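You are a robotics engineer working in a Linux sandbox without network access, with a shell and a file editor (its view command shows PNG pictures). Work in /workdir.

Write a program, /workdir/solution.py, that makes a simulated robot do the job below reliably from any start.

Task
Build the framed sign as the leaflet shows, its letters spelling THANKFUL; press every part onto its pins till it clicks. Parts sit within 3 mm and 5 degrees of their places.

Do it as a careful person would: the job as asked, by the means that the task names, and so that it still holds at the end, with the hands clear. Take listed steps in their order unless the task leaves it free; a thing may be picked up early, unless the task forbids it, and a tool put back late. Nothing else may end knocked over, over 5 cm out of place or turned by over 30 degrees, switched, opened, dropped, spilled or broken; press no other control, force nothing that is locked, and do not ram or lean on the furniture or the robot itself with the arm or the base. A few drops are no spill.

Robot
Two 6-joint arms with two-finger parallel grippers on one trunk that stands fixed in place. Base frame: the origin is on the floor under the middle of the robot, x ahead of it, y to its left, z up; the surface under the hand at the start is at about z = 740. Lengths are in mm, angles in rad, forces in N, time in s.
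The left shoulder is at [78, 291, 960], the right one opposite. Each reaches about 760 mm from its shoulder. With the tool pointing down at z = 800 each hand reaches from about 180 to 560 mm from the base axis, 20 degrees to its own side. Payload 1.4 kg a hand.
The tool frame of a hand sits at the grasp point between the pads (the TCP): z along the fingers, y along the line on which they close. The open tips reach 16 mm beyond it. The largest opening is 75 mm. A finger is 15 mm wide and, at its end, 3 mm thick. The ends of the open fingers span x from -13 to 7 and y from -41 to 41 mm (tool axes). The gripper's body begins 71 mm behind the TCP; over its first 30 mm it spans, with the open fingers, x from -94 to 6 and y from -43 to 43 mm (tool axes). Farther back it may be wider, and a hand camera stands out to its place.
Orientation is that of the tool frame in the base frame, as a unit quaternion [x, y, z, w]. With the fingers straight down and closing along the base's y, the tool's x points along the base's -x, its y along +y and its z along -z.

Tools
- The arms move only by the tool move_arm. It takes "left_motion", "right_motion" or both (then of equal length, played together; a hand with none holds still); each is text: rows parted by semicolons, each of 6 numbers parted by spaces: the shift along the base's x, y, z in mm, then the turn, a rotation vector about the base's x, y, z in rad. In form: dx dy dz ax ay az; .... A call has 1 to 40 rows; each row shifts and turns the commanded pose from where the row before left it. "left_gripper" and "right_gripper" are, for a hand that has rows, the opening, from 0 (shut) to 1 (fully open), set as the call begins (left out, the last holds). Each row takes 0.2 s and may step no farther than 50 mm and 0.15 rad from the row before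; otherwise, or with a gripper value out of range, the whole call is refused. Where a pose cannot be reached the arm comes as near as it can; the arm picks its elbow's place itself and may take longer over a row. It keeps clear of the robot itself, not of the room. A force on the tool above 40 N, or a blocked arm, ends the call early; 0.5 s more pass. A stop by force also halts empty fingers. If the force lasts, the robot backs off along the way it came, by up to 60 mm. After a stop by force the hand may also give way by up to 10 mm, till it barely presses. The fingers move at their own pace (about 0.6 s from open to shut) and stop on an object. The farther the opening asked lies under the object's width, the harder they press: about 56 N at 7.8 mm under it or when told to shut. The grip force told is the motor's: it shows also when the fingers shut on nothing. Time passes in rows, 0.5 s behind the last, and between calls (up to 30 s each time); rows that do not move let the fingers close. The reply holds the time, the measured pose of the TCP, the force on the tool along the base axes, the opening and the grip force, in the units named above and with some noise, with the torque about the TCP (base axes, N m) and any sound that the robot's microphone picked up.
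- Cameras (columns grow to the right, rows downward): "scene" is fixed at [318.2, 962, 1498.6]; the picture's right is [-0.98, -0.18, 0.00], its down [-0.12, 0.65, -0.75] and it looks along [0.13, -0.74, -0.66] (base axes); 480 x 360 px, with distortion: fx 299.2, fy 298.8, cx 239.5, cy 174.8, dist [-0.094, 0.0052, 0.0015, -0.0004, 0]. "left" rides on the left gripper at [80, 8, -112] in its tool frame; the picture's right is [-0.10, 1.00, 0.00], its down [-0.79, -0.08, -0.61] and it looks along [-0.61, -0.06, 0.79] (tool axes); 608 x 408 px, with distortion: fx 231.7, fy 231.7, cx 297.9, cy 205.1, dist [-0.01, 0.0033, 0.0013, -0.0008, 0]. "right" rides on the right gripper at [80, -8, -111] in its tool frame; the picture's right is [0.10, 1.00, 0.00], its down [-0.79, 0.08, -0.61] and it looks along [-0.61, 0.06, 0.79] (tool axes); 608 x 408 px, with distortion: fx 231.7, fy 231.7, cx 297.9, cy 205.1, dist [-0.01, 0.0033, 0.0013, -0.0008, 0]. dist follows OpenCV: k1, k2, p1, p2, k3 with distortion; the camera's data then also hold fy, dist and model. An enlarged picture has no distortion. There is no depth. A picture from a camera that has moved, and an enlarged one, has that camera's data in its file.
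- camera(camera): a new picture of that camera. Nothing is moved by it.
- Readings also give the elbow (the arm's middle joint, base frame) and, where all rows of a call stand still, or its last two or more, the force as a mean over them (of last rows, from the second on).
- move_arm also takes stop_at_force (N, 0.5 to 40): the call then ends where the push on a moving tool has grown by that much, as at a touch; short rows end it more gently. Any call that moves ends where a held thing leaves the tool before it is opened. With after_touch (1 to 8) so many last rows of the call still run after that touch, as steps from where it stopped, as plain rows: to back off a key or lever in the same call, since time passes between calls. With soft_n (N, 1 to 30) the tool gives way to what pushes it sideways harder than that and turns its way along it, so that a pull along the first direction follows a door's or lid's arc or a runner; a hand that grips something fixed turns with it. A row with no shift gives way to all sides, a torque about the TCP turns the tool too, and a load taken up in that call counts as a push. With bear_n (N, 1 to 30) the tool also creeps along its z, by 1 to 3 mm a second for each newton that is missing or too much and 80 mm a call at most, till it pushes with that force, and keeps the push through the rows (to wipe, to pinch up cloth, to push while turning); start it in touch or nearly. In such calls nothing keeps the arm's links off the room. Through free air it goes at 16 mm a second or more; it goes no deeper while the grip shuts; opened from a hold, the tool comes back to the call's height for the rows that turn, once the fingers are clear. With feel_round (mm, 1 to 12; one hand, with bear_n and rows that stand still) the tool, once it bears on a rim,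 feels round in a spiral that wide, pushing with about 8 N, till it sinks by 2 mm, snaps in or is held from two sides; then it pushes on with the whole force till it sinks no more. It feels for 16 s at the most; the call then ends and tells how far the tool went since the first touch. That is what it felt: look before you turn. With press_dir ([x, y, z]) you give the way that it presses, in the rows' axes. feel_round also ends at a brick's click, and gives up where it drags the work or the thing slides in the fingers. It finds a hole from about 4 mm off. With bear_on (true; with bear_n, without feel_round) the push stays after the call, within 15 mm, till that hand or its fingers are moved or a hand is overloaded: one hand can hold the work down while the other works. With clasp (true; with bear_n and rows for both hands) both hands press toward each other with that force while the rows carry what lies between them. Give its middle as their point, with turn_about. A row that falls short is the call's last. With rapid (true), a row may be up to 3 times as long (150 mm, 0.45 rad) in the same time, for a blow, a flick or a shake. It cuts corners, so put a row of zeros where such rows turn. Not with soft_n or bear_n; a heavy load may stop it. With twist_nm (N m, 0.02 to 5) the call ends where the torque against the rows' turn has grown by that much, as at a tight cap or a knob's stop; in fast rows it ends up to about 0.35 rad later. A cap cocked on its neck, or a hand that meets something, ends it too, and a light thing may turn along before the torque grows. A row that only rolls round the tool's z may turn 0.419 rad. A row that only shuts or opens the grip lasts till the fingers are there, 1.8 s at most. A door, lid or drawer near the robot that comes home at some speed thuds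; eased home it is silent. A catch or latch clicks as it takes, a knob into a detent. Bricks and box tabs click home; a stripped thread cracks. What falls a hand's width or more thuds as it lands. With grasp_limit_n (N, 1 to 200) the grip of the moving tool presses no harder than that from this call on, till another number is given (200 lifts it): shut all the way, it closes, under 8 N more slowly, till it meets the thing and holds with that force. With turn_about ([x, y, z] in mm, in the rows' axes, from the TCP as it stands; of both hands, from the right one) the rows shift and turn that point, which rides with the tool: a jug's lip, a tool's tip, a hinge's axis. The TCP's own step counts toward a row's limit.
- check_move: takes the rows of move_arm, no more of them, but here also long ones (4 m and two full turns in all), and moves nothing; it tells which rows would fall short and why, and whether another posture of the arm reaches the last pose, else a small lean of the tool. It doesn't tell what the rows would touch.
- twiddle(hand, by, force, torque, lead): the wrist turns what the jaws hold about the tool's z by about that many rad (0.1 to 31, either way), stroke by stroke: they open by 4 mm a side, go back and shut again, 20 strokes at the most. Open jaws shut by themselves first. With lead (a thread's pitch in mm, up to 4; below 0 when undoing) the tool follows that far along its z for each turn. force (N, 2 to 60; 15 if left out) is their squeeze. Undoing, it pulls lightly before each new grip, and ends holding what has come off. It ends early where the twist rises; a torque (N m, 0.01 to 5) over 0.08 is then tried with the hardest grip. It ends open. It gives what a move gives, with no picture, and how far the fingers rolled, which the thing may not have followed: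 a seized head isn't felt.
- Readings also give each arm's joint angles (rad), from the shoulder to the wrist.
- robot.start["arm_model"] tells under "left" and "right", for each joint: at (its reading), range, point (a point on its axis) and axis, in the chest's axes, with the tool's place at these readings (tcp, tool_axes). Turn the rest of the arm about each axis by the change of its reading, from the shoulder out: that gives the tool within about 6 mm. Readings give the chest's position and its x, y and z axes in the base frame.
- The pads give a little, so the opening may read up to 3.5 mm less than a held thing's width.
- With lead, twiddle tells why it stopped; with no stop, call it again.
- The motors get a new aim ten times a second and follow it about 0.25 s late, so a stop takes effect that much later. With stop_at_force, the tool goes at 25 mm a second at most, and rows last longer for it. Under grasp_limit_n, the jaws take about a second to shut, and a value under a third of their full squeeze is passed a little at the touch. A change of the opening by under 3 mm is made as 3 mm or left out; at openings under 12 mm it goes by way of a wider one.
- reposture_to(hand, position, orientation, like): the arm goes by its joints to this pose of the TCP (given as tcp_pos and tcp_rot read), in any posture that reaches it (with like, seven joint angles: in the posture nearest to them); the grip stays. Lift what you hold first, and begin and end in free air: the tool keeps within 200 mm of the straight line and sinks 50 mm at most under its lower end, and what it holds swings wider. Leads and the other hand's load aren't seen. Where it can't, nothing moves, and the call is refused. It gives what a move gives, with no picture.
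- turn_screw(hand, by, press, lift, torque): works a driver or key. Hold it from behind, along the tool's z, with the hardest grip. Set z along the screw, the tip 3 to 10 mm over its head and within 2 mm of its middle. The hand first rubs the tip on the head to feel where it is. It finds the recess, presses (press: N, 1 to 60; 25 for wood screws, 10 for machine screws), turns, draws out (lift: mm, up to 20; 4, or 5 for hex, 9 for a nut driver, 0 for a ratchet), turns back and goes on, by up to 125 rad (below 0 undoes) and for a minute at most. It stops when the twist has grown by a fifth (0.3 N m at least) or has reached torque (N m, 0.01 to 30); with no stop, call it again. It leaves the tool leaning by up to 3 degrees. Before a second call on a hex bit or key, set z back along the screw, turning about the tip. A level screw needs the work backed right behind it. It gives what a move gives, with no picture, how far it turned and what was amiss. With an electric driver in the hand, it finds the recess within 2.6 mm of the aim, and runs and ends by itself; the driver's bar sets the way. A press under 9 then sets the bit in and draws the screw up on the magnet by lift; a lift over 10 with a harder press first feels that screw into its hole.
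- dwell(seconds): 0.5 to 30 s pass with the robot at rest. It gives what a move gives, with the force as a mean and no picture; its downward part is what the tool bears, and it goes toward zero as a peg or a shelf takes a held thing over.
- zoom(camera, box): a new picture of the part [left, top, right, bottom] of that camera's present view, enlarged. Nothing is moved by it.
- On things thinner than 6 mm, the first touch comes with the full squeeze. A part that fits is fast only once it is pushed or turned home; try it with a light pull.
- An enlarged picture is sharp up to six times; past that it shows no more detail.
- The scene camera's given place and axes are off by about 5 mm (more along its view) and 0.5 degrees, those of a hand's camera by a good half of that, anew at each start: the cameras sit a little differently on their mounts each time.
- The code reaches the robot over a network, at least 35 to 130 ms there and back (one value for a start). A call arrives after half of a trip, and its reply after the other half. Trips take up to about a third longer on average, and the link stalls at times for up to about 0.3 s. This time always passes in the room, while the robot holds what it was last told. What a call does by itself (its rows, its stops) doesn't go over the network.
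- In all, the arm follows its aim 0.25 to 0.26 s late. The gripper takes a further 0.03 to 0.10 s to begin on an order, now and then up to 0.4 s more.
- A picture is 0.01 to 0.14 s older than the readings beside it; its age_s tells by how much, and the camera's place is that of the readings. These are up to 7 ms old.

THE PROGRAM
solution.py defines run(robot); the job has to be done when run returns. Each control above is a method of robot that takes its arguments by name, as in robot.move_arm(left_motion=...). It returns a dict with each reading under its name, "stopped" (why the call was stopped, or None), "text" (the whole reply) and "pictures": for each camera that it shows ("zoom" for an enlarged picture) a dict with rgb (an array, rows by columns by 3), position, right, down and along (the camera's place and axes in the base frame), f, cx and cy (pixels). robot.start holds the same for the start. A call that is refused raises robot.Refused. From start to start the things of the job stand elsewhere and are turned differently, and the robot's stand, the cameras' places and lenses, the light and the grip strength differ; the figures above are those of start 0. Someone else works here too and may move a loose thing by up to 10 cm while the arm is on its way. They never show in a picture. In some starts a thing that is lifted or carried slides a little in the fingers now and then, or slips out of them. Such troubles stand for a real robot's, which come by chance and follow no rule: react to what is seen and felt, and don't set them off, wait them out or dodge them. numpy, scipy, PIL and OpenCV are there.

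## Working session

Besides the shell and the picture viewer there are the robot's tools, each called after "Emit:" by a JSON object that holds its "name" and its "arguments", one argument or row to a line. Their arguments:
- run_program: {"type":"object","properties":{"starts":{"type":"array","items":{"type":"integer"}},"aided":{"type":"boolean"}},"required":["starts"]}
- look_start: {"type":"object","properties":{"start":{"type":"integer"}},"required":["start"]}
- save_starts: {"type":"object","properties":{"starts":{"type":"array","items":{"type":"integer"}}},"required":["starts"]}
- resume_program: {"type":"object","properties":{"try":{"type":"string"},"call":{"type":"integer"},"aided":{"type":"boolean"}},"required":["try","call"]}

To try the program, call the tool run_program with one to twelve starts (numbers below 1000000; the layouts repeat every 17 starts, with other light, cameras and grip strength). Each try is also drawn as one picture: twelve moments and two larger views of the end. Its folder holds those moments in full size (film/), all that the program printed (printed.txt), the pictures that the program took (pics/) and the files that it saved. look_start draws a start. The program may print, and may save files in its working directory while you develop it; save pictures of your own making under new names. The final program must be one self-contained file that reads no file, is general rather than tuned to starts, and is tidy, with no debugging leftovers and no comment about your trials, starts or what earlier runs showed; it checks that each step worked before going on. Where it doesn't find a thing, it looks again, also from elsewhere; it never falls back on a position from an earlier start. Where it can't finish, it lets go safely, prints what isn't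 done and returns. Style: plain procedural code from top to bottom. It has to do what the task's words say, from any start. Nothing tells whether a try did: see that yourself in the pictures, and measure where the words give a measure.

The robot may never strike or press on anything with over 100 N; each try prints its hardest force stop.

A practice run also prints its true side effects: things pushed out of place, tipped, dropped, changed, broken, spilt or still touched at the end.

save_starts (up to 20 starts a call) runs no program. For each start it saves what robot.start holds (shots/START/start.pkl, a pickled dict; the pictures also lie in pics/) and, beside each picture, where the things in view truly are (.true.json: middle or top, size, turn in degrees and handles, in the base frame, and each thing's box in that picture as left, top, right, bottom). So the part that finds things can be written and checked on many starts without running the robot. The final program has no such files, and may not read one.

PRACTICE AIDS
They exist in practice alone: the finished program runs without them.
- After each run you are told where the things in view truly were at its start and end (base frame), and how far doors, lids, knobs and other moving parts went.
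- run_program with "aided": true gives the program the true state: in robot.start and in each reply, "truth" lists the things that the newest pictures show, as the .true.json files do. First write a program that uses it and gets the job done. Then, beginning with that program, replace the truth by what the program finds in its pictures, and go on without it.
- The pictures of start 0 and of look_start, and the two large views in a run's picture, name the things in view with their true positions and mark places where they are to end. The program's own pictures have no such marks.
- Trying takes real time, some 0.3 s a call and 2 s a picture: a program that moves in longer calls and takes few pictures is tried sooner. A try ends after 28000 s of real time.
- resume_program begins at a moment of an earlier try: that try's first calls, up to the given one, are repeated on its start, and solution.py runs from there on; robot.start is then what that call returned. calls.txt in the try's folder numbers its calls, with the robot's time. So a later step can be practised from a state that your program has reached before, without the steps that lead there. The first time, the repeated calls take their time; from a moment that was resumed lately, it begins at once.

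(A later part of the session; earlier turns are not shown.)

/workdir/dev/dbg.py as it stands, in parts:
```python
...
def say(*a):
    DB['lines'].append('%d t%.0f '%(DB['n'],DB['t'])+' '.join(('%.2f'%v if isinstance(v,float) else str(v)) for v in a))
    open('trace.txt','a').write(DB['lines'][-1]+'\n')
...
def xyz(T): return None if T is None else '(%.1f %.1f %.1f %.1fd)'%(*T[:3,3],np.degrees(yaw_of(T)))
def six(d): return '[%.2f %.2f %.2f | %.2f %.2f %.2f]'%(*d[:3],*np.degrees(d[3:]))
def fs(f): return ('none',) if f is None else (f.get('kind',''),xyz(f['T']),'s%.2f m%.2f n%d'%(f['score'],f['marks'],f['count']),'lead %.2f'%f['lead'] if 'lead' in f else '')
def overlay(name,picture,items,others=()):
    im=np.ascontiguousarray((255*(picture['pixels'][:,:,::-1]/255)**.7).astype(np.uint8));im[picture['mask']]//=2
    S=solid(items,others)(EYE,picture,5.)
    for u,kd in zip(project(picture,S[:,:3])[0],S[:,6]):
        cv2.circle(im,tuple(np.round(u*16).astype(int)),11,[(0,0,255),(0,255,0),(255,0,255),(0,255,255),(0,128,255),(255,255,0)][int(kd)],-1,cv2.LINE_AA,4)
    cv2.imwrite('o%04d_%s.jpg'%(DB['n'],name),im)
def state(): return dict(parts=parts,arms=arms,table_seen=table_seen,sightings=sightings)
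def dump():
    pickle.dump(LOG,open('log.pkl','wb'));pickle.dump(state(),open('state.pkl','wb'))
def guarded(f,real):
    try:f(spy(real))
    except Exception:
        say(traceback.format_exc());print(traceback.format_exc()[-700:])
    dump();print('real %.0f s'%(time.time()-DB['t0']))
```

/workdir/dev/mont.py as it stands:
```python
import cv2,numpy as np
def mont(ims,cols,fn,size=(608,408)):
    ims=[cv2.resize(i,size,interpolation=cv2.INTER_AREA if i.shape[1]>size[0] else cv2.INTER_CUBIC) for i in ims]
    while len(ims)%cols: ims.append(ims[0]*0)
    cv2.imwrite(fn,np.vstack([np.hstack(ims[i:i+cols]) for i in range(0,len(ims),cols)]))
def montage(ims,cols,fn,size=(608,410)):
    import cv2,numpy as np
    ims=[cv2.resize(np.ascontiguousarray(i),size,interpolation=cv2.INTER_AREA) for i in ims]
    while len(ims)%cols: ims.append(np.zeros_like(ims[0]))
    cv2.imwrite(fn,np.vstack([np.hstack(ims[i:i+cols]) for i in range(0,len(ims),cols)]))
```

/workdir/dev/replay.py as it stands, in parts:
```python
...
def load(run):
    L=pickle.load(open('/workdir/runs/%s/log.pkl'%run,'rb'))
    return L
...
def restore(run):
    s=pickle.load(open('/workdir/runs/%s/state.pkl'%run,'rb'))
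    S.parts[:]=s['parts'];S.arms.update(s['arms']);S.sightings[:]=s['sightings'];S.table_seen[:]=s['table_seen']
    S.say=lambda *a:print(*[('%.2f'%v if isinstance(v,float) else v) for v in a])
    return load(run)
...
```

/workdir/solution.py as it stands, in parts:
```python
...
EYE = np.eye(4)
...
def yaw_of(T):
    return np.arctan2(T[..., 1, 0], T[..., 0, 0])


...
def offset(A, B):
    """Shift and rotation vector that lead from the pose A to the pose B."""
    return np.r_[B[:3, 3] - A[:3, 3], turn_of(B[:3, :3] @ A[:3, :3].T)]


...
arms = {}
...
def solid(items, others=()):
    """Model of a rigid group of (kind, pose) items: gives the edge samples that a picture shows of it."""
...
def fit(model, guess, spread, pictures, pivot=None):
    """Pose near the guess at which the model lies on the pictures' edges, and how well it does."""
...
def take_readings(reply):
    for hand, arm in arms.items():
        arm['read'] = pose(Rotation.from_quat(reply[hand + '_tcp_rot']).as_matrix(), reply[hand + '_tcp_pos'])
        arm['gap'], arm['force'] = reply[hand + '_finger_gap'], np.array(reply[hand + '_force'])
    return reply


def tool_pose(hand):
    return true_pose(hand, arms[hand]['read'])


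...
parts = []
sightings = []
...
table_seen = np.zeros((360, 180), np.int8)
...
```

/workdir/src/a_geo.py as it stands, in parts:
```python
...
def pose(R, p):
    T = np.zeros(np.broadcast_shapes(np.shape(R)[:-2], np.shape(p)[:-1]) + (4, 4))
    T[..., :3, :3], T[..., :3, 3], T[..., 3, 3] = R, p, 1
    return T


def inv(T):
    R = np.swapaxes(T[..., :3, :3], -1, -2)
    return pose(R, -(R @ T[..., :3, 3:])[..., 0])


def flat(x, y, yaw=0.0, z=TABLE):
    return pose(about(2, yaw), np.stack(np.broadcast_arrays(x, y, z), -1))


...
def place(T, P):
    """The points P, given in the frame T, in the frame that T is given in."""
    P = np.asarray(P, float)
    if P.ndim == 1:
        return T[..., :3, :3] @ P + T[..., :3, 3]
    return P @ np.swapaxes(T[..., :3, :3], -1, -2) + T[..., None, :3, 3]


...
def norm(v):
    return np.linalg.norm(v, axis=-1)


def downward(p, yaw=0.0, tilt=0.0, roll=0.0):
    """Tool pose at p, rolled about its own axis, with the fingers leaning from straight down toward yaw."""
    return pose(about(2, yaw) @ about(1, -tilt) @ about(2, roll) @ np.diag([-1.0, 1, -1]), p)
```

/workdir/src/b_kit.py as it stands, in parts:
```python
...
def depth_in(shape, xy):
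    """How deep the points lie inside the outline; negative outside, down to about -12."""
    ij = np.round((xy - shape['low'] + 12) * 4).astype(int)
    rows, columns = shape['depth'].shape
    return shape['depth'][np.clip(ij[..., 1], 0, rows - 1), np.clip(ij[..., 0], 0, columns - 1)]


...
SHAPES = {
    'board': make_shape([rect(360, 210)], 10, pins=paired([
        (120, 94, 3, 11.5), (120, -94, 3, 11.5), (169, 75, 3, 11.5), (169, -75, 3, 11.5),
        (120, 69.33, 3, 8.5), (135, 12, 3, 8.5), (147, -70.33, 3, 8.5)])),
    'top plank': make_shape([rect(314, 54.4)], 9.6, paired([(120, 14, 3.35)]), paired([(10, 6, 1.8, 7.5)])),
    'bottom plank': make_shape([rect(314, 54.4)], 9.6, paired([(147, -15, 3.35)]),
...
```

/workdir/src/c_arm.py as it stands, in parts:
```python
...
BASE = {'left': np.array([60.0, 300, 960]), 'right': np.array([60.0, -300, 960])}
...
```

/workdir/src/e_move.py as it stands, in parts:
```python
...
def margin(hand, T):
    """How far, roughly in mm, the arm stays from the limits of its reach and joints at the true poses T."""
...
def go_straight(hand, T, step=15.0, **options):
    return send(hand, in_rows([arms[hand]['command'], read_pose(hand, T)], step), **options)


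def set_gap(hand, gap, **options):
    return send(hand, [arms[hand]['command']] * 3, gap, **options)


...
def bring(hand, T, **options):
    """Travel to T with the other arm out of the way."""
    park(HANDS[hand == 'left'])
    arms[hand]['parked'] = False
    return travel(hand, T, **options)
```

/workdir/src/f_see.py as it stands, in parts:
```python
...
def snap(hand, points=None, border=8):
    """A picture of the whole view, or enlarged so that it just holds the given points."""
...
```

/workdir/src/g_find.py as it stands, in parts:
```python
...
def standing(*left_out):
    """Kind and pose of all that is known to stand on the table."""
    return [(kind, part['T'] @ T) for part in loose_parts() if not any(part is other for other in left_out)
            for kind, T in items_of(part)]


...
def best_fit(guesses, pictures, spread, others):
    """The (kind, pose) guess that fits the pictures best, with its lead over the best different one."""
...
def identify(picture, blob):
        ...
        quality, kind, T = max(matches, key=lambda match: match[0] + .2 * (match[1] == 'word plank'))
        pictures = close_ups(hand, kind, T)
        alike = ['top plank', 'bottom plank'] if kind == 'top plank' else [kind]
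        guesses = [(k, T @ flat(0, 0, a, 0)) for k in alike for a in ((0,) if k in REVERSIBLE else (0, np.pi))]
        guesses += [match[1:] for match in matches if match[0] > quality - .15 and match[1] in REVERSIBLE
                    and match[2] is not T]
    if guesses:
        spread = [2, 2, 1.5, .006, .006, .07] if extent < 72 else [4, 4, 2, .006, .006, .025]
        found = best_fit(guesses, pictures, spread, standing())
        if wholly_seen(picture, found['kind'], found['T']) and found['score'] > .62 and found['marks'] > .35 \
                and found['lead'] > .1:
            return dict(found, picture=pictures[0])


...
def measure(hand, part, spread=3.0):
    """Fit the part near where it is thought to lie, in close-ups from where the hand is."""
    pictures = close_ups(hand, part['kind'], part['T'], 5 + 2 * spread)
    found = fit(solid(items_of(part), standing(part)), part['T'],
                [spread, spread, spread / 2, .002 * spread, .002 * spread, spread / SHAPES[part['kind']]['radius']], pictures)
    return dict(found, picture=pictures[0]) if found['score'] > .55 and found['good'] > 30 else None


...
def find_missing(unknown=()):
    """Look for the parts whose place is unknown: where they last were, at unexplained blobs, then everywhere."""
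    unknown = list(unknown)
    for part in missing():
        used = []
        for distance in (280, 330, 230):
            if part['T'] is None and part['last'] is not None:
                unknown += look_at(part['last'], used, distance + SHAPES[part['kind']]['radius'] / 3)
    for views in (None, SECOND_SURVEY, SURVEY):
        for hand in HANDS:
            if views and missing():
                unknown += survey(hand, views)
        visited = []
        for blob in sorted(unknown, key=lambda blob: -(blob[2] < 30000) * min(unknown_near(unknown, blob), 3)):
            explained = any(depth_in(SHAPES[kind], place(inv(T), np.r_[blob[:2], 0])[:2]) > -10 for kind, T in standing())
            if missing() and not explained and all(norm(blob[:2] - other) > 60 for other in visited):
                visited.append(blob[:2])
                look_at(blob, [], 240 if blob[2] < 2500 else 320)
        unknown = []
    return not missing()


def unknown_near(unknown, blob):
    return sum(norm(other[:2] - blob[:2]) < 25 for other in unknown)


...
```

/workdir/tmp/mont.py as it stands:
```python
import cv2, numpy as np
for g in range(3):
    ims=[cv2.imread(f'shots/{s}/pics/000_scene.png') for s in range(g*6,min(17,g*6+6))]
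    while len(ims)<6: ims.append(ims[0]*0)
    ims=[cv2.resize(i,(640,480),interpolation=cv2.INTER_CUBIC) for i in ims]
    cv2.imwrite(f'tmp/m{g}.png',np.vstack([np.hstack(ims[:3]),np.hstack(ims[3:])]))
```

```bash
cd /workdir && python - <<'E'
s=open('src/g_find.py').read()
s=s.replace("-(blob[2] < 30000) * min(unknown_near(unknown, blob), 3))","-min(unknown_near(unknown, blob), 3) * (blob[2] < 30000))")
s=s.replace("""        found = best_fit(guesses, pictures, spread, standing())
""","""        found = best_fit(guesses, pictures, spread, standing())
        if found['score'] > .5:
            found.update(fit(solid([(found['kind'], EYE)], standing()), found['T'], [2, 2, 5, .012, .012, .01], pictures))
""")
open('src/g_find.py','w').write(s)
s=open('dev/dbg.py').read()
s+='''def checkpoint():
    pickle.dump(state(),open('ck%04d.pkl'%DB['n'],'wb'))
def resume(r):
    global robot
    import base64,zlib
    robot=r;s=pickle.loads(zlib.decompress(base64.b64decode(RESUME)))
    parts[:]=s['parts'];arms.update(s['arms']);sightings[:]=s['sightings'];table_seen[:]=s['table_seen']
    if 'left_tcp_pos' in r.start:take_readings(r.start)
def find(kind): return [p for p in parts if p['kind']==kind][0]
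def rd(hand,what=''):
    a=arms[hand];say(what,'true',xyz(tool_pose(hand)),'lag',six(offset(a['command'],a['read'])),'F',a['force'],'gap %.1f'%a['gap'])
'''
open('dev/dbg.py','w').write(s)
E
cat > mk.sh <<'E'
#!/bin/bash
# usage: mk.sh dev/test.py [state.pkl]
cd /workdir; cat src/[a-y]_*.py dev/dbg.py $1 > solution.py
if [ -n "$2" ]; then python - "$2" >> solution.py <<'P'
import sys,base64,zlib
print('RESUME=%r'%base64.b64encode(zlib.compress(open(sys.argv[1],'rb').read())))
P
else echo 'RESUME=None' >> solution.py; fi
python -c "import solution"
E
tail -3 runs/012_start0/calls.txt | cut -c1-200; tail -3 runs/012_start10/calls.txt | cut -c1-200
python - <<'E'
import sys;sys.path.insert(0,'/workdir/dev')
from replay import *
import json,glob
for s in (0,4,8,10,13):
    L=restore('012_start%d'%s)
    print(s,[(p['kind'],p['T'][:2,3].round().tolist(),round(np.degrees(S.yaw_of(p['T'])))) for p in S.parts if p['T'] is not None])
    for h in S.HANDS:e=S.arms[h]['error'];print(h,np.degrees(e[:12]).round(1),S.six(e[12:18]),S.six(e[18:]))
print(L[-2][2].keys(),L[-1][2].keys(),L[-1][2]['truth'][:2])
E
```

```text
115 103.5 s zoom
116 104.0 s zoom
117 104.2 s zoom
105 89.5 s zoom
106 89.6 s zoom
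107 90.0 s zoom
0 [('board', [357.0, 26.0], -1), ('top plank', [548.0, 323.0], -97), ('bottom plank', [647.0, 371.0], -93), ('word plank', [638.0, -33.0], -108), ('long rail', [310.0, 489.0], 103), ('short rail', [548.0, -347.0], 90), ('short rail', [716.0, -266.0], 10), ('T', [599.0, -601.0], -89), ('H', [378.0, -346.0], 124), ('A', [439.0, -165.0], -147), ('N', [211.0, -277.0], -41), ('K', [280.0, -132.0], -164), ('F', [322.0, -209.0], 89), ('U', [667.0, -472.0], -36), ('L', [805.0, -349.0], -87), ('left sprig', [763.0, 339.0], 106), ('right sprig', [272.0, -394.0], -165), ('heart', [356.0, -553.0], 135)]
left [-0.1  0.7 -0.7 -0.4 -1.3 -6.   0.   0.1 -0.  -1.3 -0.3  0. ] [-6.31 6.94 -3.37 | 0.33 -0.83 -0.02] [-0.63 0.03 0.22 | -0.01 -0.07 -0.05]
right [ 0.2  0.4 -0.1  0.5 -1.6  0.1 -0.  -0.2 -0.2 -0.7 -0.5 -0. ] [0.59 1.33 0.63 | 0.11 -0.70 0.06] [-0.20 0.61 -0.07 | -0.02 0.04 -0.05]
4 [('board', [512.0, -48.0], -88), ('top plank', [281.0, 356.0], -93), ('bottom plank', [557.0, 323.0], -91), ('word plank', [668.0, -50.0], -90), ('long rail', [469.0, 400.0], 93), ('long rail', [396.0, 437.0], 85), ('short rail', [559.0, -389.0], 91), ('short rail', [740.0, -314.0], 31), ('T', [492.0, -431.0], -126), ('H', [337.0, -644.0], 67), ('A', [316.0, -394.0], 160), ('N', [339.0, -68.0], -105), ('K', [329.0, -218.0], 80), ('F', [396.0, -437.0], -65), ('U', [458.0, -312.0], 61), ('L', [305.0, -303.0], 161), ('left sprig', [317.0, 42.0], -56), ('right sprig', [378.0, -557.0], -16), ('heart', [637.0, -471.0], -77)]
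left [-0.3  0.9 -0.8 -0.2  1.   2.4  0.  -0.4  0.1 -0.5  0.2 -0. ] [-6.39 -1.82 -2.49 | -0.02 -1.41 -0.07] [-0.69 -0.02 -0.09 | -0.17 0.12 0.02]
right [ 0.1  0.6 -0.1  5.3 -0.1  5.4  0.  -0.1 -0.2 -0.3 -0.1 -0. ] [18.13 -4.32 -4.71 | -0.16 -1.03 0.03] [-0.17 0.28 0.55 | 0.11 0.14 0.01]
8 [('board', [502.0, 18.0], -93), ('top plank', [548.0, 391.0], -91), ('bottom plank', [743.0, 350.0], 71), ('word plank', [667.0, -2.0], -91), ('long rail', [476.0, 425.0], 96), ('long rail', [342.0, 507.0], 116), ('short rail', [610.0, -340.0], 90), ('short rail', [384.0, -352.0], 179), ('T', [345.0, -33.0], -106), ('H', [556.0, -293.0], -7), ('A', [388.0, -435.0], -29), ('N', [424.0, -237.0], 112), ('F', [222.0, -232.0], -93), ('U', [238.0, -310.0], 21), ('L', [581.0, -526.0], -91), ('left sprig', [316.0, 301.0], -168), ('right sprig', [429.0, -538.0], -139), ('heart', [739.0, -356.0], 66)]
left [ 0.1  0.3  0.2  2.7 -1.   1.4 -0.  -0.3  0.2 -0.4  0.1 -0. ] [10.71 2.17 -0.77 | 0.13 -0.63 0.02] [-0.54 -0.28 0.06 | 0.01 -0.04 0.04]
right [ 0.2  1.2  0.   4.  -2.2 -1.  -0.  -0.1 -1.  -0.2 -0.1  0. ] [13.93 2.85 -0.88 | -0.28 -1.48 0.06] [-1.18 0.86 0.27 | 0.18 0.04 -0.09]
10 [('board', [499.0, -101.0], -90), ('top plank', [579.0, 280.0], -92), ('bottom plank', [771.0, 299.0], -110), ('word plank', [678.0, -89.0], -83), ('long rail', [460.0, 353.0], 98), ('long rail', [363.0, 373.0], 98), ('short rail', [265.0, -162.0], 130), ('short rail', [522.0, -430.0], 89), ('T', [454.0, -375.0], -48), ('H', [491.0, -597.0], -3), ('A', [364.0, -663.0], -67), ('N', [588.0, -557.0], -40), ('K', [354.0, -350.0], -26), ('F', [238.0, -538.0], -10), ('U', [732.0, -372.0], -121), ('L', [726.0, -441.0], -72), ('left sprig', [399.0, 123.0], 176), ('right sprig', [343.0, -431.0], -176), ('heart', [505.0, -736.0],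 35)]
left [-0.1  0.6 -0.7 -2.3  1.2  0.8  0.  -0.1 -0.5 -0.5 -0.1 -0. ] [-11.57 -2.60 -0.36 | 0.03 -0.87 -0.02] [0.31 -0.46 -0.54 | -0.01 0.03 0.05]
right [-0.1 -0.4  0.9  4.1  0.2  2.1  0.  -0.4  0.6 -0.7 -0.3 -0. ] [16.09 -1.33 -1.81 | -0.02 -0.36 -0.03] [-0.63 0.37 0.46 | 0.12 -0.02 -0.02]
13 [('board', [367.0, 132.0], 168), ('top plank', [583.0, 520.0], -91), ('bottom plank', [674.0, 518.0], 97), ('word plank', [632.0, 136.0], -92), ('long rail', [411.0, 524.0], 87), ('long rail', [317.0, 505.0], 103), ('short rail', [596.0, -198.0], 90), ('short rail', [544.0, -214.0], 86), ('T', [379.0, -122.0], -161), ('H', [669.0, -210.0], 0), ('A', [473.0, -352.0], -107), ('N', [289.0, -143.0], 61), ('K', [661.0, -482.0], 110), ('F', [719.0, -305.0], 99), ('U', [420.0, -216.0], -109), ('L', [356.0, -299.0], -10), ('left sprig', [510.0, 503.0], -88), ('right sprig', [390.0, -414.0], -105), ('heart', [596.0, -386.0], 81)]
left [-0.2  0.1  0.  -0.2  0.4 -3.4  0.  -0.3  0.1 -1.7  0.1 -0. ] [-2.60 2.97 0.11 | -0.12 -0.57 -0.05] [0.03 -0.24 0.08 | -0.20 0.20 -0.00]
right [ 0.1  0.3 -0.4 -0.9  1.3  0.1 -0.  -0.2 -0.6 -0.5  0.   0. ] [-4.40 -4.04 -0.93 | -0.08 -0.90 0.02] [-0.72 0.71 0.14 | 0.12 0.18 -0.06]
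dict_keys(['stopped', 'text', 't', 'left_tcp_pos', 'left_tcp_rot', 'left_force', 'left_torque', 'left_finger_gap', 'left_finger_force', 'left_joint angles', 'left_elbow', 'right_tcp_pos', 'right_tcp_rot', 'right_force', 'right_torque', 'right_finger_gap', 'right_finger_force', 'right_joint angles', 'right_elbow', "right joints allow a turn about the tool's z of", 'chest position', 'chest axes', 'truth', 'pictures']) dict_keys(['stopped', 'text', '0.99 times; it has an f, cx and cy of its own', 'truth', 'pictures']) [{'name': 'sign board', 'centre': [370.0, 132.0, 751.0], 'size': [360.0, 210.0, 22.0], 'yaw': 168.0, 'tilt': 0, 'foot_top_z': [740.0, 761.0]}, {'name': 'two-pin plank', 'centre': [585.0, 520.0, 749.0], 'size': [314.0, 54.0, 18.0], 'yaw': -91.0, 'tilt': 0, 'foot_top_z': [740.0, 757.0]}]
```

```bash
cd /workdir && cat > dev/t3.py <<'E'
def tip_pose(point,yaw,tilt,roll):
    T=downward(np.zeros(3),yaw,tilt,roll)
    P=place(T,[(x,y,16) for x in (-4.75,6) for y in (-2.9,2.9)])
    w=np.exp(-(P[:,2]-P[:,2].min())/.5);c=w@P/w.sum();c[2]=P[:,2].min()
    return pose(T[:3,:3],point-c)
def tr(name):
    say([(t['name'],t['centre'],t['yaw'],t['tilt']) for t in DB['truth'] if t['name'].startswith(name)])
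def dragtest(hand,kind,local,tilt,roll,name,pen,dist):
    part=find(kind);h=SHAPES[kind]['h']
    def at(dz,back=0):
        p=place(part['T'],np.r_[local,h]);d=p[:2]-BASE[hand][:2];yaw=np.arctan2(d[1],d[0])
        return tip_pose(p+np.r_[-back*d/norm(d),dz],yaw,tilt,roll)
    say(kind,'margin',margin(hand,at(0)),margin(hand,at(15)))
    bring(hand,at(15),gap=0);set_gap(hand,0);rd(hand,'hover')
    f=measure(hand,part,4);say(*fs(f),xyz(part['T']),f and f['error'])
    if f:overlay(kind,f['picture'],[(kind,f['T'])]);part['T']=f['T']
    for dz in (6,3,1,-1,-pen):
        go_straight(hand,at(dz),5);rd(hand,'dz %d'%dz)
    p=snap(hand,place(part['T'],SHAPES[kind]['box']),60);overlay(kind,p,[(kind,part['T'])]);tr(name)
    for b in (dist/3,dist*2/3,dist):
        go_straight(hand,at(-pen,b),6);rd(hand,'back %d'%b)
    go_straight(hand,at(20,dist),10);rd(hand,'up')
    p=snap(hand);overlay(kind,p,[(kind,part['T'])]);tr(name)
def main(r):
    resume(r)
    dragtest('right','U',(0,-17),.8,1.57,'u-',4,60)
    dragtest('right','L',(-10,-15),1.1,1.57,'l-',4,60)
    dragtest('left','bottom plank',(0,0),.7,-1.57,'four',4,25)
def run(r): guarded(main,r)
E
./mk.sh dev/t3.py runs/012_start0/state.pkl
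```

```text
(no output)
```

Emit:
{"name": "resume_program", "arguments": {
  "try": "012_start0",
  "call": 117,
  "aided": true
}}

```text
start 0: the program ran to its end; ended at 158 s after 44 calls; force stops 0; side effects: none; picture: runs/013_start0/film.png
truly, at the start (base frame, mm): sign board middle [358.0, 26.0, 751.0], turned -1.0 degrees; two-pin plank middle [548.0, 325.0, 749.0], turned -97.0 degrees; four-pin plank middle [648.0, 372.0, 749.0], turned -93.0 degrees; word plank middle [640.0, -32.0, 753.0], turned -108.0 degrees; long frame rail middle [437.0, 464.0, 753.0], turned -86.0 degrees; long frame rail middle [309.0, 489.0, 753.0], turned 104.0 degrees; short frame rail middle [549.0, -345.0, 753.0], turned 0.0 degrees; short frame rail middle [717.0, -265.0, 753.0], turned -80.0 degrees; t-shaped letter middle [600.0, -600.0, 745.0], turned -89.0 degrees; h-shaped letter middle [380.0, -345.0, 745.0], turned 124.0 degrees; a-shaped letter middle [439.0, -165.0, 745.0], turned -146.0 degrees; n-shaped letter middle [211.0, -279.0, 745.0], turned 139.0 degrees; k-shaped letter middle [281.0, -133.0, 745.0], turned -164.0 degrees; f-shaped letter middle [323.0, -211.0, 745.0], turned 89.0 degrees; u-shaped letter middle [668.0, -470.0, 745.0], turned -36.0 degrees; l-shaped letter middle [805.0, -347.0, 745.0], turned -86.0 degrees
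truly, at the end (base frame, mm): sign board middle [358.0, 26.0, 751.0], turned -1.0 degrees; two-pin plank middle [548.0, 325.0, 749.0], turned -97.0 degrees; four-pin plank middle [641.0, 371.0, 749.0], turned -93.0 degrees; word plank middle [640.0, -32.0, 753.0], turned -108.0 degrees; long frame rail middle [437.0, 464.0, 753.0], turned -86.0 degrees; long frame rail middle [309.0, 489.0, 753.0], turned 104.0 degrees; short frame rail middle [547.0, -345.0, 753.0], turned 1.0 degrees; short frame rail middle [662.0, -268.0, 753.0], turned -81.0 degrees; t-shaped letter middle [600.0, -600.0, 745.0], turned -89.0 degrees; h-shaped letter middle [380.0, -345.0, 745.0], turned 124.0 degrees; a-shaped letter middle [439.0, -165.0, 745.0], turned -146.0 degrees; n-shaped letter middle [211.0, -279.0, 745.0], turned 139.0 degrees; k-shaped letter middle [281.0, -133.0, 745.0], turned -164.0 degrees; f-shaped letter middle [323.0, -211.0, 745.0], turned 89.0 degrees; u-shaped letter middle [668.0, -470.0, 745.0], turned -36.0 degrees; l-shaped letter middle [805.0, -347.0, 745.0], turned -86.0 degrees
real 108 s
```

```bash
cd /workdir && cut -c1-220 runs/013_start0/trace.txt; python - <<'E'
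import sys,glob;sys.path.insert(0,'/workdir/dev')
from mont import *
montage([cv2.imread(f) for f in sorted(glob.glob('/workdir/runs/013_start0/o*.jpg'))],3,'/workdir/tmp/m.png',(500,336))
E
```

```text
0 t0 U margin 81.00 81.02
2 t110 hover true (647.3 -481.9 779.0 -107.4d) lag [-1.01 0.65 -0.06 | 0.09 0.44 -0.10] F [-1.2 -0.2  1. ] gap 0.0
3 t110  (664.5 -470.2 738.1 -35.7d) s1.00 m0.00 n148  (667.1 -472.2 740.0 -35.8d) [0.41 0.23 0.53 0.01 0.01 0.01]
4 t111 dz 6 true (644.8 -479.6 769.2 -107.2d) lag [-1.02 1.07 1.00 | 0.17 0.42 0.01] F [-1.1 -0.1  0.7] gap 0.0
5 t112 dz 3 true (644.0 -479.7 766.1 -107.3d) lag [-1.73 0.89 0.91 | 0.15 0.53 -0.09] F [-2.1  0.8  0.8] gap 0.0
6 t113 dz 1 true (644.3 -480.0 764.7 -107.2d) lag [-1.43 0.60 1.51 | 0.17 0.42 0.01] F [-0.4 -0.2  1.2] gap 0.0
7 t114 dz -1 true (644.4 -480.6 762.0 -107.2d) lag [-1.34 0.01 0.81 | 0.11 0.50 -0.02] F [-2.6  1.   1.5] gap 0.0
8 t114 dz -4 true (646.3 -480.6 761.5 -107.3d) lag [0.55 0.03 3.32 | -0.05 -0.07 -0.05] F [-2.5  0.4  1.7] gap 0.0
9 t114 [('u-shaped letter', [668.0, -470.0, 746.0], -36.0, 0)]
10 t116 back 20 true (626.3 -475.3 757.0 -107.2d) lag [-0.40 -0.62 -1.15 | -0.25 0.09 0.03] F [ 2.5 -0.7 -1.2] gap 0.0
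11 t118 back 40 true (605.8 -468.3 755.3 -107.0d) lag [-1.75 0.53 -2.93 | -0.08 0.76 0.25] F [ 2.  -0.2 -2. ] gap 0.0
12 t120 back 60 true (586.6 -463.1 754.8 -107.0d) lag [-1.89 -0.23 -3.42 | -0.09 0.74 0.25] F [ 1.1 -1.7 -1. ] gap 0.0
13 t121 up true (587.8 -462.3 780.3 -107.0d) lag [-0.65 0.56 -1.87 | -0.16 0.24 0.25] F [ 0.9 -0.9 -1.3] gap 0.0
14 t121 [('u-shaped letter', [668.0, -470.0, 745.0], -36.0, 0)]
14 t121 L margin 22.69 25.22
16 t125 hover true (774.6 -336.6 777.6 -93.3d) lag [-1.89 2.10 1.92 | 0.03 0.09 -0.15] F [-4.3 -0.6  0.8] gap 0.0
17 t125  (801.7 -350.2 736.3 -86.8d) s0.99 m1.00 n270  (805.0 -349.1 740.0 -86.6d) [0.28 0.16 0.2  0.   0.   0.  ]
18 t126 dz 6 true (772.4 -339.2 765.5 -93.4d) lag [-0.98 0.48 2.43 | -0.00 -0.02 -0.17] F [-0.2 -0.3  1.7] gap 0.0
19 t127 dz 3 true (774.1 -339.2 766.1 -93.2d) lag [0.71 0.38 6.13 | 0.15 -0.86 0.02] F [-3.8  1.   4.2] gap 0.0
20 t128 dz 1 true (776.1 -338.7 766.2 -93.3d) lag [2.60 0.89 8.33 | 0.25 -1.20 -0.00] F [-3.6 -0.2  5. ] gap 0.0
21 t129 dz -1 true (776.5 -338.8 766.7 -93.3d) lag [2.99 0.79 10.83 | 0.25 -1.56 -0.01] F [1.8 0.8 3.1] gap 0.0
22 t129 dz -4 true (777.9 -338.6 766.4 -93.2d) lag [4.37 1.00 13.63 | 0.31 -2.08 0.03] F [-3.5 -0.3  6.6] gap 0.0
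23 t129 [('l-shaped letter', [805.0, -347.0, 745.0], -86.0, 0)]
24 t131 back 20 true (759.9 -337.3 768.5 -93.2d) lag [6.27 1.15 15.83 | 0.46 -3.23 0.05] F [ 4.1 -0.3  2.6] gap 0.0
25 t133 back 40 true (741.1 -336.3 768.8 -93.1d) lag [7.39 1.11 16.22 | 0.59 -3.49 0.13] F [4.3 0.4 2.8] gap 0.0
26 t134 back 60 true (720.5 -335.3 768.9 -93.2d) lag [6.81 0.96 16.29 | 0.44 -3.51 0.04] F [ 4.2 -1.2  2.2] gap 0.0
27 t136 up true (713.7 -335.9 775.3 -93.1d) lag [0.21 0.33 -1.75 | 0.28 0.00 0.12] F [ 1.6  0.2 -1.4] gap 0.0
28 t136 [('l-shaped letter', [805.0, -347.0, 745.0], -86.0, 0)]
28 t136 bottom plank margin 69.80 69.78
31 t148 hover true (637.6 370.7 778.4 97.2d) lag [-1.88 1.75 -0.27 | -0.14 0.05 0.28] F [-1.6  0.8  0.7] gap 0.0
33 t148  (648.9 369.2 739.1 -93.3d) s0.97 m0.67 n192  (647.4 370.5 740.0 -93.2d) [0.34 0.14 0.5  0.01 0.   0.  ]
34 t150 dz 6 true (639.5 369.6 767.3 97.1d) lag [-1.55 2.04 -1.45 | -0.19 0.15 0.33] F [-3.1  0.1  0.7] gap 0.0
35 t151 dz 3 true (639.5 368.8 765.2 97.1d) lag [-1.51 1.25 -0.56 | -0.19 0.15 0.33] F [-2.3  0.1  0.9] gap 0.0
36 t152 dz 1 true (639.6 368.8 763.5 97.1d) lag [-1.39 1.26 -0.27 | -0.19 0.15 0.33] F [-1.3  0.9  1.9] gap 0.0
37 t152 dz -1 true (640.4 368.9 763.3 97.0d) lag [-0.56 1.28 1.52 | -0.08 -0.10 0.27] F [-2.4 -0.3  1. ] gap 0.0
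38 t153 dz -4 true (643.3 368.9 762.6 97.1d) lag [2.27 1.29 3.81 | 0.06 -0.79 0.37] F [-2.4  0.1  2.8] gap 0.0
39 t153 [('four-pin plank', [650.0, 373.0, 749.0], -93.0, 0)]
40 t154 back 8 true (639.2 368.1 763.1 96.9d) lag [6.50 1.47 4.36 | 0.21 -1.73 0.21] F [ 2.7 -0.1  0. ] gap 0.0
41 t155 back 16 true (630.2 366.9 763.1 96.8d) lag [5.73 1.25 4.41 | 0.34 -1.64 0.09] F [ 2.5  0.4 -0.1] gap 0.0
42 t156 back 25 true (621.0 366.0 762.7 96.6d) lag [4.85 1.33 3.96 | 0.32 -1.55 -0.09] F [2.8 0.1 0.3] gap 0.0
43 t158 up true (616.4 365.2 781.0 96.8d) lag [0.17 0.50 -1.71 | 0.25 0.01 0.05] F [-0.2  0.2 -1.4] gap 0.0
44 t158 [('four-pin plank', [641.0, 371.0, 749.0], -93.0, 0)]
```

View /workdir/tmp/m.png

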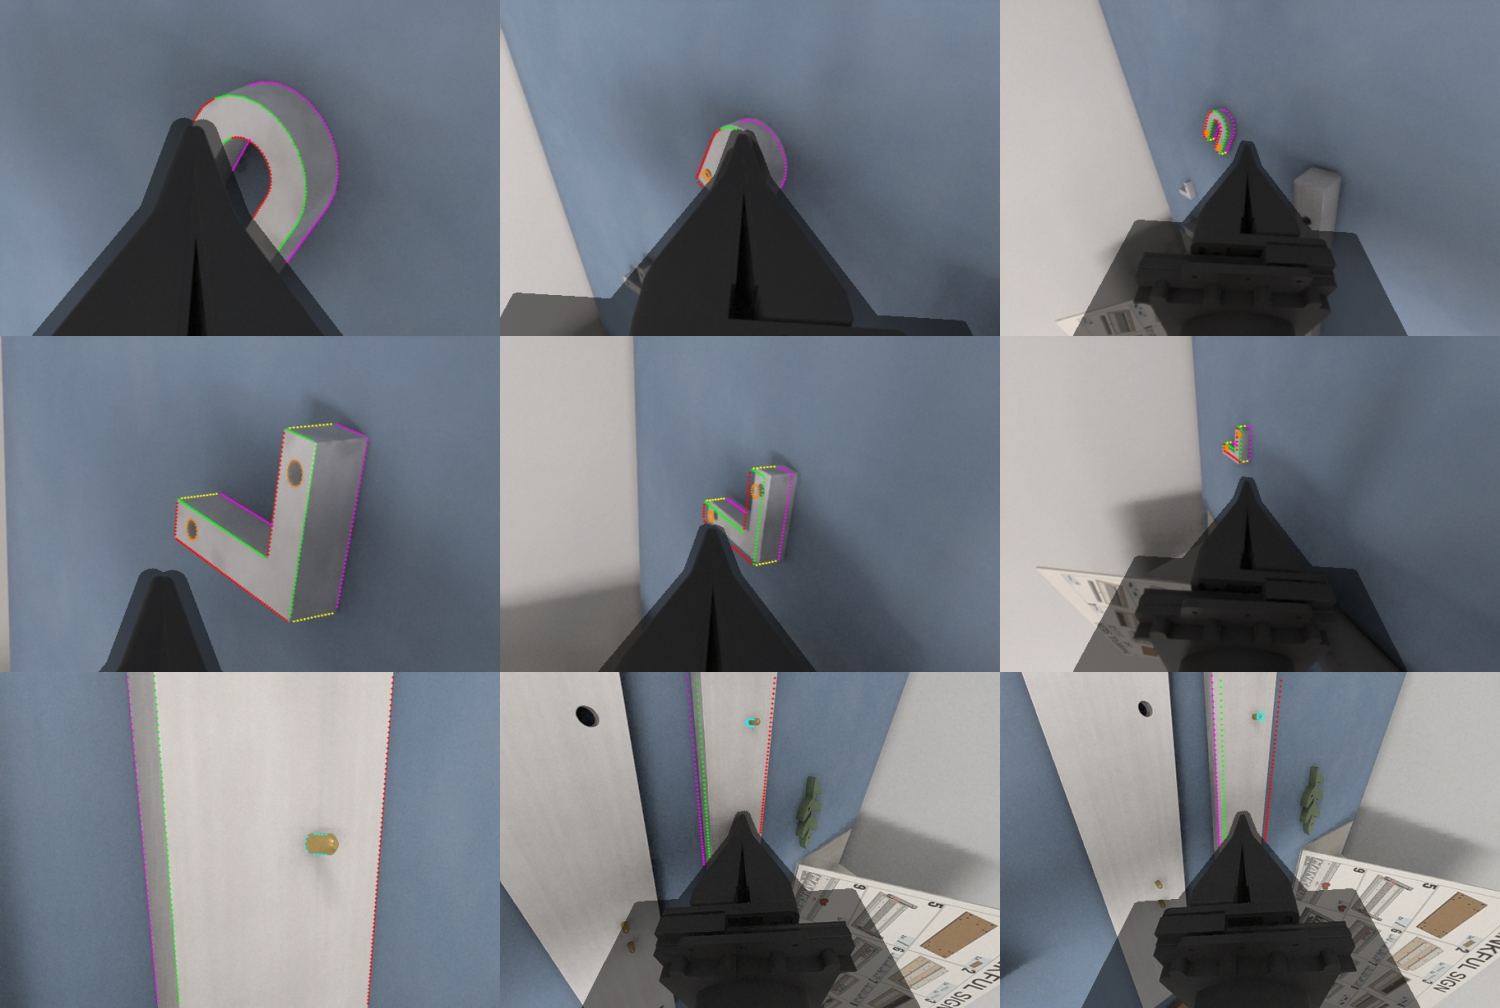

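```bash
cd /workdir && cat > dev/lay.py <<'E'
import json,glob,numpy as np,sys
sys.path.insert(0,'/workdir')
import solution as S
NAME={'sign board':'board','two-pin plank':'top plank','four-pin plank':'bottom plank','word plank':'word plank','long frame rail':'long rail','short frame rail':'short rail'}
def kind_of(n):
    if n in NAME:return NAME[n]
    if 'shaped letter' in n:return n[0].upper()
    if 'heart' in n:return 'heart'
    if 'sprig' in n:return n
    return None
def truth(s):
    out={}
    for f in sorted(glob.glob('/workdir/shots/%d/pics/*.true.json'%s)):
        d=json.load(open(f));d=d if isinstance(d,list) else d.get('things',d)
        for t in d:
            if 'centre' in t: out[(t['name'],tuple(t['centre']))]=t
    return list(out.values())
E
python - <<'E'
import sys;sys.path.insert(0,'/workdir/dev')
from lay import *
print(set(t['name'] for t in truth(0)))
for s in range(17):
    r=[]
    for t in truth(s):
        k=kind_of(t['name'])
        if k is None:continue
        d=min(np.hypot(t['centre'][0]-60,t['centre'][1]-y) for y in (300,-300))
        if d>560:r.append((round(d),k))
    print(s,len(truth(s)),' '.join('%s:%d'%(k.replace(' ','_'),d) for d,k in sorted(r)[::-1]))
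E
```

```text
{'two-pin plank', 'h-shaped letter', 'short frame rail', 'a-shaped letter', 'four-pin plank', 'n-shaped letter', 't-shaped letter', 'word plank', 'u-shaped letter', 'sign board', 'k-shaped letter', 'f-shaped letter', 'l-shaped letter', 'long frame rail'}
0 16 L:746 short_rail:658 word_plank:639 U:631 T:618 bottom_plank:592
1 16 bottom_plank:715 F:677 word_plank:654 short_rail:652 H:632 T:607
2 16 word_plank:643 bottom_plank:635 N:619 A:611
3 16 word_plank:713 bottom_plank:686 short_rail:609 N:605 H:565
4 16 short_rail:682 word_plank:659
5 16 word_plank:675 T:665 short_rail:624 bottom_plank:597
6 16 short_rail:720 word_plank:678 bottom_plank:668 F:660 A:641 L:617
7 16 short_rail:686 word_plank:658 bottom_plank:606 F:593
8 16 bottom_plank:685 word_plank:680 L:573
9 16 word_plank:680 A:619 bottom_plank:564
10 16 bottom_plank:712 L:679 U:675 word_plank:654 N:586
11 16 K:720 bottom_plank:685 word_plank:683 A:638 short_rail:592 F:568
12 16 bottom_plank:684 word_plank:639 L:631 short_rail:628 A:561
13 16 F:660 bottom_plank:654 K:627 H:618 word_plank:598 top_plank:569
14 16 L:710 word_plank:693 T:675 F:614 bottom_plank:582
15 16 K:709 word_plank:673 bottom_plank:640 H:607 N:596
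16 16 F:716 word_plank:681 H:631 N:629 bottom_plank:588
```

```bash
cd /workdir && cat > dev/t3.py <<'E'
def tip_pose(point,yaw,tilt,roll):
    T=downward(np.zeros(3),yaw,tilt,roll)
    P=place(T,[(x,y,16) for x in (-4.75,6) for y in (-2.9,2.9)])
    w=np.exp(-(P[:,2]-P[:,2].min())/.5);c=w@P/w.sum();c[2]=P[:,2].min()
    return pose(T[:3,:3],point-c)
def tr(name):
    say([(t['centre'],t['yaw'],t['tilt']) for t in DB['truth'] if t['name'].startswith(name)])
def dragtest(hand,kind,local,tilt,roll,name,pen,dist,edge=None):
    part=find(kind);h=SHAPES[kind]['h']
    def at(dz,back=0):
        p=place(part['T'],np.r_[local,h]);d=p[:2]-BASE[hand][:2];yaw=np.arctan2(d[1],d[0]);d/=norm(d)
        if edge:
            s=np.arange(0,60,.25);ins=depth_in(SHAPES[kind],place(inv(part['T']),p+np.outer(s,np.r_[d,0]))[:,:2])>0
            p=p+np.r_[d,0]*(s[ins].max()+edge)
        return tip_pose(p+np.r_[-back*d,dz],yaw,tilt,roll)
    say('=====',kind,tilt,roll,pen,edge,'margin',margin(hand,at(0)),margin(hand,at(15)))
    bring(hand,at(20),gap=0);set_gap(hand,0)
    f=measure(hand,part,8);say(*fs(f),xyz(part['T']));tr(name)
    if f:part['T']=f['T']
    for dz in (3,-pen):
        go_straight(hand,at(dz),5);rd(hand,'dz %d'%dz)
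    p=snap(hand,place(part['T'],SHAPES[kind]['box']),60);overlay(kind,p,[(kind,part['T'])]);tr(name)
    go_straight(hand,at(-pen,dist),6);rd(hand,'back %d'%dist)
    p=snap(hand);overlay(kind,p,[(kind,part['T'])]);tr(name)
    go_straight(hand,at(25,dist),10)
    p=snap(hand);tr(name)
    t=[t for t in DB['truth'] if t['name'].startswith(name)][0]
    part['T']=flat(*t['centre'][:2],np.radians(t['yaw']))
def main(r):
    resume(r)
    dragtest('left','top plank',(-40,0),.2,-1.57,'two',12,25)
    dragtest('left','top plank',(-40,0),.5,0,'two',12,25)
    dragtest('left','bottom plank',(0,0),.7,-1.57,'four',15,25)
    dragtest('left','bottom plank',(0,0),.9,-1.57,'four',12,25,5)
    dragtest('right','T',(0,16),.9,1.57,'t-',10,40)
    dragtest('right','U',(0,-17),.9,1.57,'u-',10,60,5)
def run(r): guarded(main,r)
E
./mk.sh dev/t3.py runs/012_start0/state.pkl
```

```text
(no output)
```

Emit:
{"name": "resume_program", "arguments": {
  "try": "012_start0",
  "call": 117,
  "aided": true
}}

```text
start 0: the program ran to its end; ended at 184 s after 66 calls; force stops 0; side effects: none; picture: runs/014_start0/film.png
truly, at the start (base frame, mm): sign board middle [358.0, 26.0, 751.0], turned -1.0 degrees; two-pin plank middle [548.0, 325.0, 749.0], turned -97.0 degrees; four-pin plank middle [648.0, 372.0, 749.0], turned -93.0 degrees; word plank middle [640.0, -32.0, 753.0], turned -108.0 degrees; long frame rail middle [437.0, 464.0, 753.0], turned -86.0 degrees; long frame rail middle [309.0, 489.0, 753.0], turned 104.0 degrees; short frame rail middle [549.0, -345.0, 753.0], turned 0.0 degrees; short frame rail middle [717.0, -265.0, 753.0], turned -80.0 degrees; t-shaped letter middle [600.0, -600.0, 745.0], turned -89.0 degrees; h-shaped letter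 middle [380.0, -345.0, 745.0], turned 124.0 degrees; a-shaped letter middle [439.0, -165.0, 745.0], turned -146.0 degrees; n-shaped letter middle [211.0, -279.0, 745.0], turned 139.0 degrees; k-shaped letter middle [281.0, -133.0, 745.0], turned -164.0 degrees; f-shaped letter middle [323.0, -211.0, 745.0], turned 89.0 degrees; u-shaped letter middle [668.0, -470.0, 745.0], turned -36.0 degrees; l-shaped letter middle [805.0, -347.0, 745.0], turned -86.0 degrees
truly, at the end (base frame, mm): sign board middle [358.0, 26.0, 751.0], turned -1.0 degrees; two-pin plank middle [526.0, 321.0, 749.0], turned -92.0 degrees; four-pin plank middle [612.0, 373.0, 749.0], turned -94.0 degrees; word plank middle [640.0, -32.0, 753.0], turned -108.0 degrees; long frame rail middle [437.0, 464.0, 753.0], turned -86.0 degrees; long frame rail middle [309.0, 489.0, 753.0], turned 104.0 degrees; short frame rail middle [549.0, -345.0, 753.0], turned 0.0 degrees; short frame rail middle [717.0, -265.0, 753.0], turned -80.0 degrees; h-shaped letter middle [380.0, -345.0, 745.0], turned 124.0 degrees; a-shaped letter middle [439.0, -165.0, 745.0], turned -146.0 degrees; n-shaped letter middle [211.0, -279.0, 745.0], turned 139.0 degrees; k-shaped letter middle [281.0, -133.0, 745.0], turned -164.0 degrees; f-shaped letter middle [323.0, -211.0, 745.0], turned 89.0 degrees; u-shaped letter middle [614.0, -455.0, 745.0], turned -37.0 degrees; l-shaped letter middle [805.0, -347.0, 745.0], turned -86.0 degrees; olive sprig middle [766.0, 340.0, 745.0], turned 106.0 degrees
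real 68 s
```

```bash
cd /workdir && cat > dev/show.py <<'E'
import sys,glob;sys.path.insert(0,'/workdir/dev')
from mont import *
run=sorted(glob.glob('/workdir/runs/'+sys.argv[1]+'*'))[-1]
fs=sorted(glob.glob(run+'/o*.jpg'))
if len(sys.argv)>3: fs=[f for f in fs if int(sys.argv[2])<=int(f.split('/')[-1][1:5])<=int(sys.argv[3])]
ims=[]
for f in fs[:20]:
    im=cv2.imread(f);cv2.putText(im,f.split('/')[-1][1:-4],(5,28),0,1,(0,255,255),2);ims.append(im)
cols=2 if len(ims)<=4 else 3 if len(ims)<=9 else 4
montage(ims,cols,'/workdir/tmp/m.png',{2:(608,410),3:(480,324),4:(380,256)}[cols])
E
cut -c1-200 runs/014_start0/trace.txt; python dev/show.py 014
```

```text
0 t0 ===== top plank 0.20 -1.57 12 None margin 73.28 73.25
5 t112  (548.6 323.9 739.9 -97.5d) s0.91 m1.00 n205  (547.9 323.5 740.0 -97.5d)
5 t112 [([548.0, 325.0, 749.0], -97.0, 0)]
6 t114 dz 3 true (552.6 363.8 771.5 97.8d) lag [-0.44 1.04 2.65 | 0.04 -0.05 0.44] F [0.6 0.5 0.7] gap 0.0
7 t115 dz -12 true (552.1 365.4 763.9 97.9d) lag [-0.85 2.63 10.10 | 1.34 -0.04 0.47] F [-2.7 -1.9 16.7] gap 0.0
8 t115 [([548.0, 325.0, 749.0], -97.0, 0)]
9 t117 back 25 true (548.7 363.8 764.2 97.6d) lag [20.72 4.23 10.32 | 1.50 -4.98 0.22] F [3.8 0.3 7.7] gap 0.0
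10 t117 [([548.0, 325.0, 749.0], -97.0, 0)]
12 t119 [([535.0, 323.0, 749.0], -95.0, 0)]
12 t119 ===== top plank 0.50 0 12 None margin 127.50 125.61
16 t124  (536.2 321.6 739.3 -95.7d) s1.00 m1.00 n524  (535.0 323.0 740.0 -95.0d)
16 t124 [([535.0, 323.0, 749.0], -95.0, 0)]
17 t126 dz 3 true (536.6 361.2 769.5 -172.7d) lag [-1.30 0.08 0.60 | 0.00 0.21 0.01] F [-2.6 -0.4  0.7] gap 0.0
18 t128 dz -12 true (545.6 363.2 764.7 -172.6d) lag [7.98 2.16 10.52 | 0.25 -2.04 0.10] F [-3.4 -1.  14.4] gap 0.0
19 t128 [([545.0, 324.0, 749.0], -96.0, 0)]
20 t130 back 25 true (534.4 361.6 765.9 -172.6d) lag [21.91 3.77 11.56 | 0.55 -5.47 0.05] F [4.1 0.1 4.3] gap 0.0
21 t130 [([537.0, 323.0, 749.0], -94.0, 0)]
23 t131 [([526.0, 321.0, 749.0], -92.0, 0)]
23 t131 ===== bottom plank 0.70 -1.57 15 None margin 69.80 69.78
27 t137  (648.3 372.6 739.2 -93.0d) s0.98 m0.75 n209  (647.4 370.5 740.0 -93.2d)
27 t137 [([648.0, 372.0, 749.0], -93.0, 0)]
28 t138 dz 3 true (639.6 373.3 767.7 97.2d) lag [-0.81 2.40 1.71 | -0.25 0.14 0.15] F [-1.5  0.3  0.5] gap 0.0
29 t140 dz -15 true (649.5 373.9 760.8 97.4d) lag [9.10 3.00 12.92 | 0.43 -3.16 0.31] F [-2.5 -0.8  5.9] gap 0.0
30 t140 [([658.0, 374.0, 749.0], -93.0, 0)]
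31 t142 back 25 true (628.7 370.6 761.3 97.1d) lag [13.06 2.78 13.47 | 0.64 -4.07 -0.01] F [3.3 0.  1.7] gap 0.0
32 t142 [([640.0, 374.0, 749.0], -95.0, 0)]
34 t144 [([635.0, 373.0, 749.0], -94.0, 0)]
34 t144 ===== bottom plank 0.90 -1.57 12 5 margin 67.73 67.71
38 t147  (636.4 374.4 738.6 -94.5d) s1.00 m1.00 n226  (635.0 373.0 740.0 -94.0d)
38 t147 [([635.0, 373.0, 749.0], -94.0, 0)]
39 t148 dz 3 true (657.5 377.0 763.6 97.3d) lag [-1.03 0.46 0.18 | -0.46 0.31 -0.04] F [-1.5 -0.3  0.7] gap 0.0
40 t150 dz -12 true (661.8 377.5 755.0 97.3d) lag [3.23 0.94 6.61 | -0.25 -1.28 -0.05] F [-2.3 -0.4  3.7] gap 0.0
41 t150 [([635.0, 373.0, 749.0], -94.0, 0)]
42 t152 back 25 true (639.8 375.4 755.7 97.1d) lag [5.96 2.07 7.32 | 0.03 -2.16 -0.24] F [ 1.8  0.3 -0.1] gap 0.0
43 t152 [([614.0, 373.0, 749.0], -94.0, 0)]
45 t154 [([612.0, 373.0, 749.0], -94.0, 0)]
45 t154 ===== T 0.90 1.57 10 None margin 79.79 79.81
49 t165  (596.5 -600.6 737.2 -89.4d) s0.99 m1.00 n268  (598.8 -600.9 740.0 -89.4d)
49 t165 [([600.0, -600.0, 745.0], -89.0, 0)]
50 t167 dz 3 true (602.0 -595.1 764.3 -118.8d) lag [-1.38 -0.31 1.09 | 0.32 0.40 -0.23] F [-0.5  0.3  1. ] gap 0.0
51 t168 dz -10 true (607.3 -597.4 759.0 -118.5d) lag [3.79 -2.60 9.11 | -0.77 -1.46 0.09] F [-0.7  0.4  2.8] gap 0.0
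52 t168 [([600.0, -600.0, 745.0], -89.0, 0)]
53 t171 back 40 true (569.2 -577.1 750.4 -118.3d) lag [0.87 -1.50 0.34 | -0.47 -0.17 0.28] F [ 2.9 -1.8 -2. ] gap 0.0
54 t171 [([600.0, -600.0, 745.0], -89.0, 0)]
56 t172 [([600.0, -600.0, 745.0], -89.0, 0)]
56 t172 ===== U 0.90 1.57 10 5 margin 79.85 79.86
59 t176  (664.0 -472.7 737.6 -35.9d) s1.00 m1.00 n257  (667.1 -472.2 740.0 -35.8d)
59 t176 [([668.0, -470.0, 745.0], -36.0, 0)]
60 t178 dz 3 true (663.1 -489.2 765.1 -107.4d) lag [-0.70 -0.36 1.46 | 0.01 0.36 0.03] F [ 0.3 -0.3  0.6] gap 0.0
61 t179 dz -10 true (666.6 -490.7 757.4 -107.5d) lag [2.75 -1.89 6.88 | -0.32 -0.91 -0.06] F [-1.9  1.4  2.5] gap 0.0
62 t179 [([670.0, -472.0, 751.0], -35.0, 21)]
63 t182 back 60 true (613.0 -472.8 758.8 -107.0d) lag [6.34 -1.86 8.49 | -0.69 -2.07 0.49] F [ 2.3 -0.6  1.2] gap 0.0
64 t182 [([617.0, -457.0, 745.0], -35.0, 0)]
66 t184 [([614.0, -455.0, 745.0], -37.0, 0)]
```

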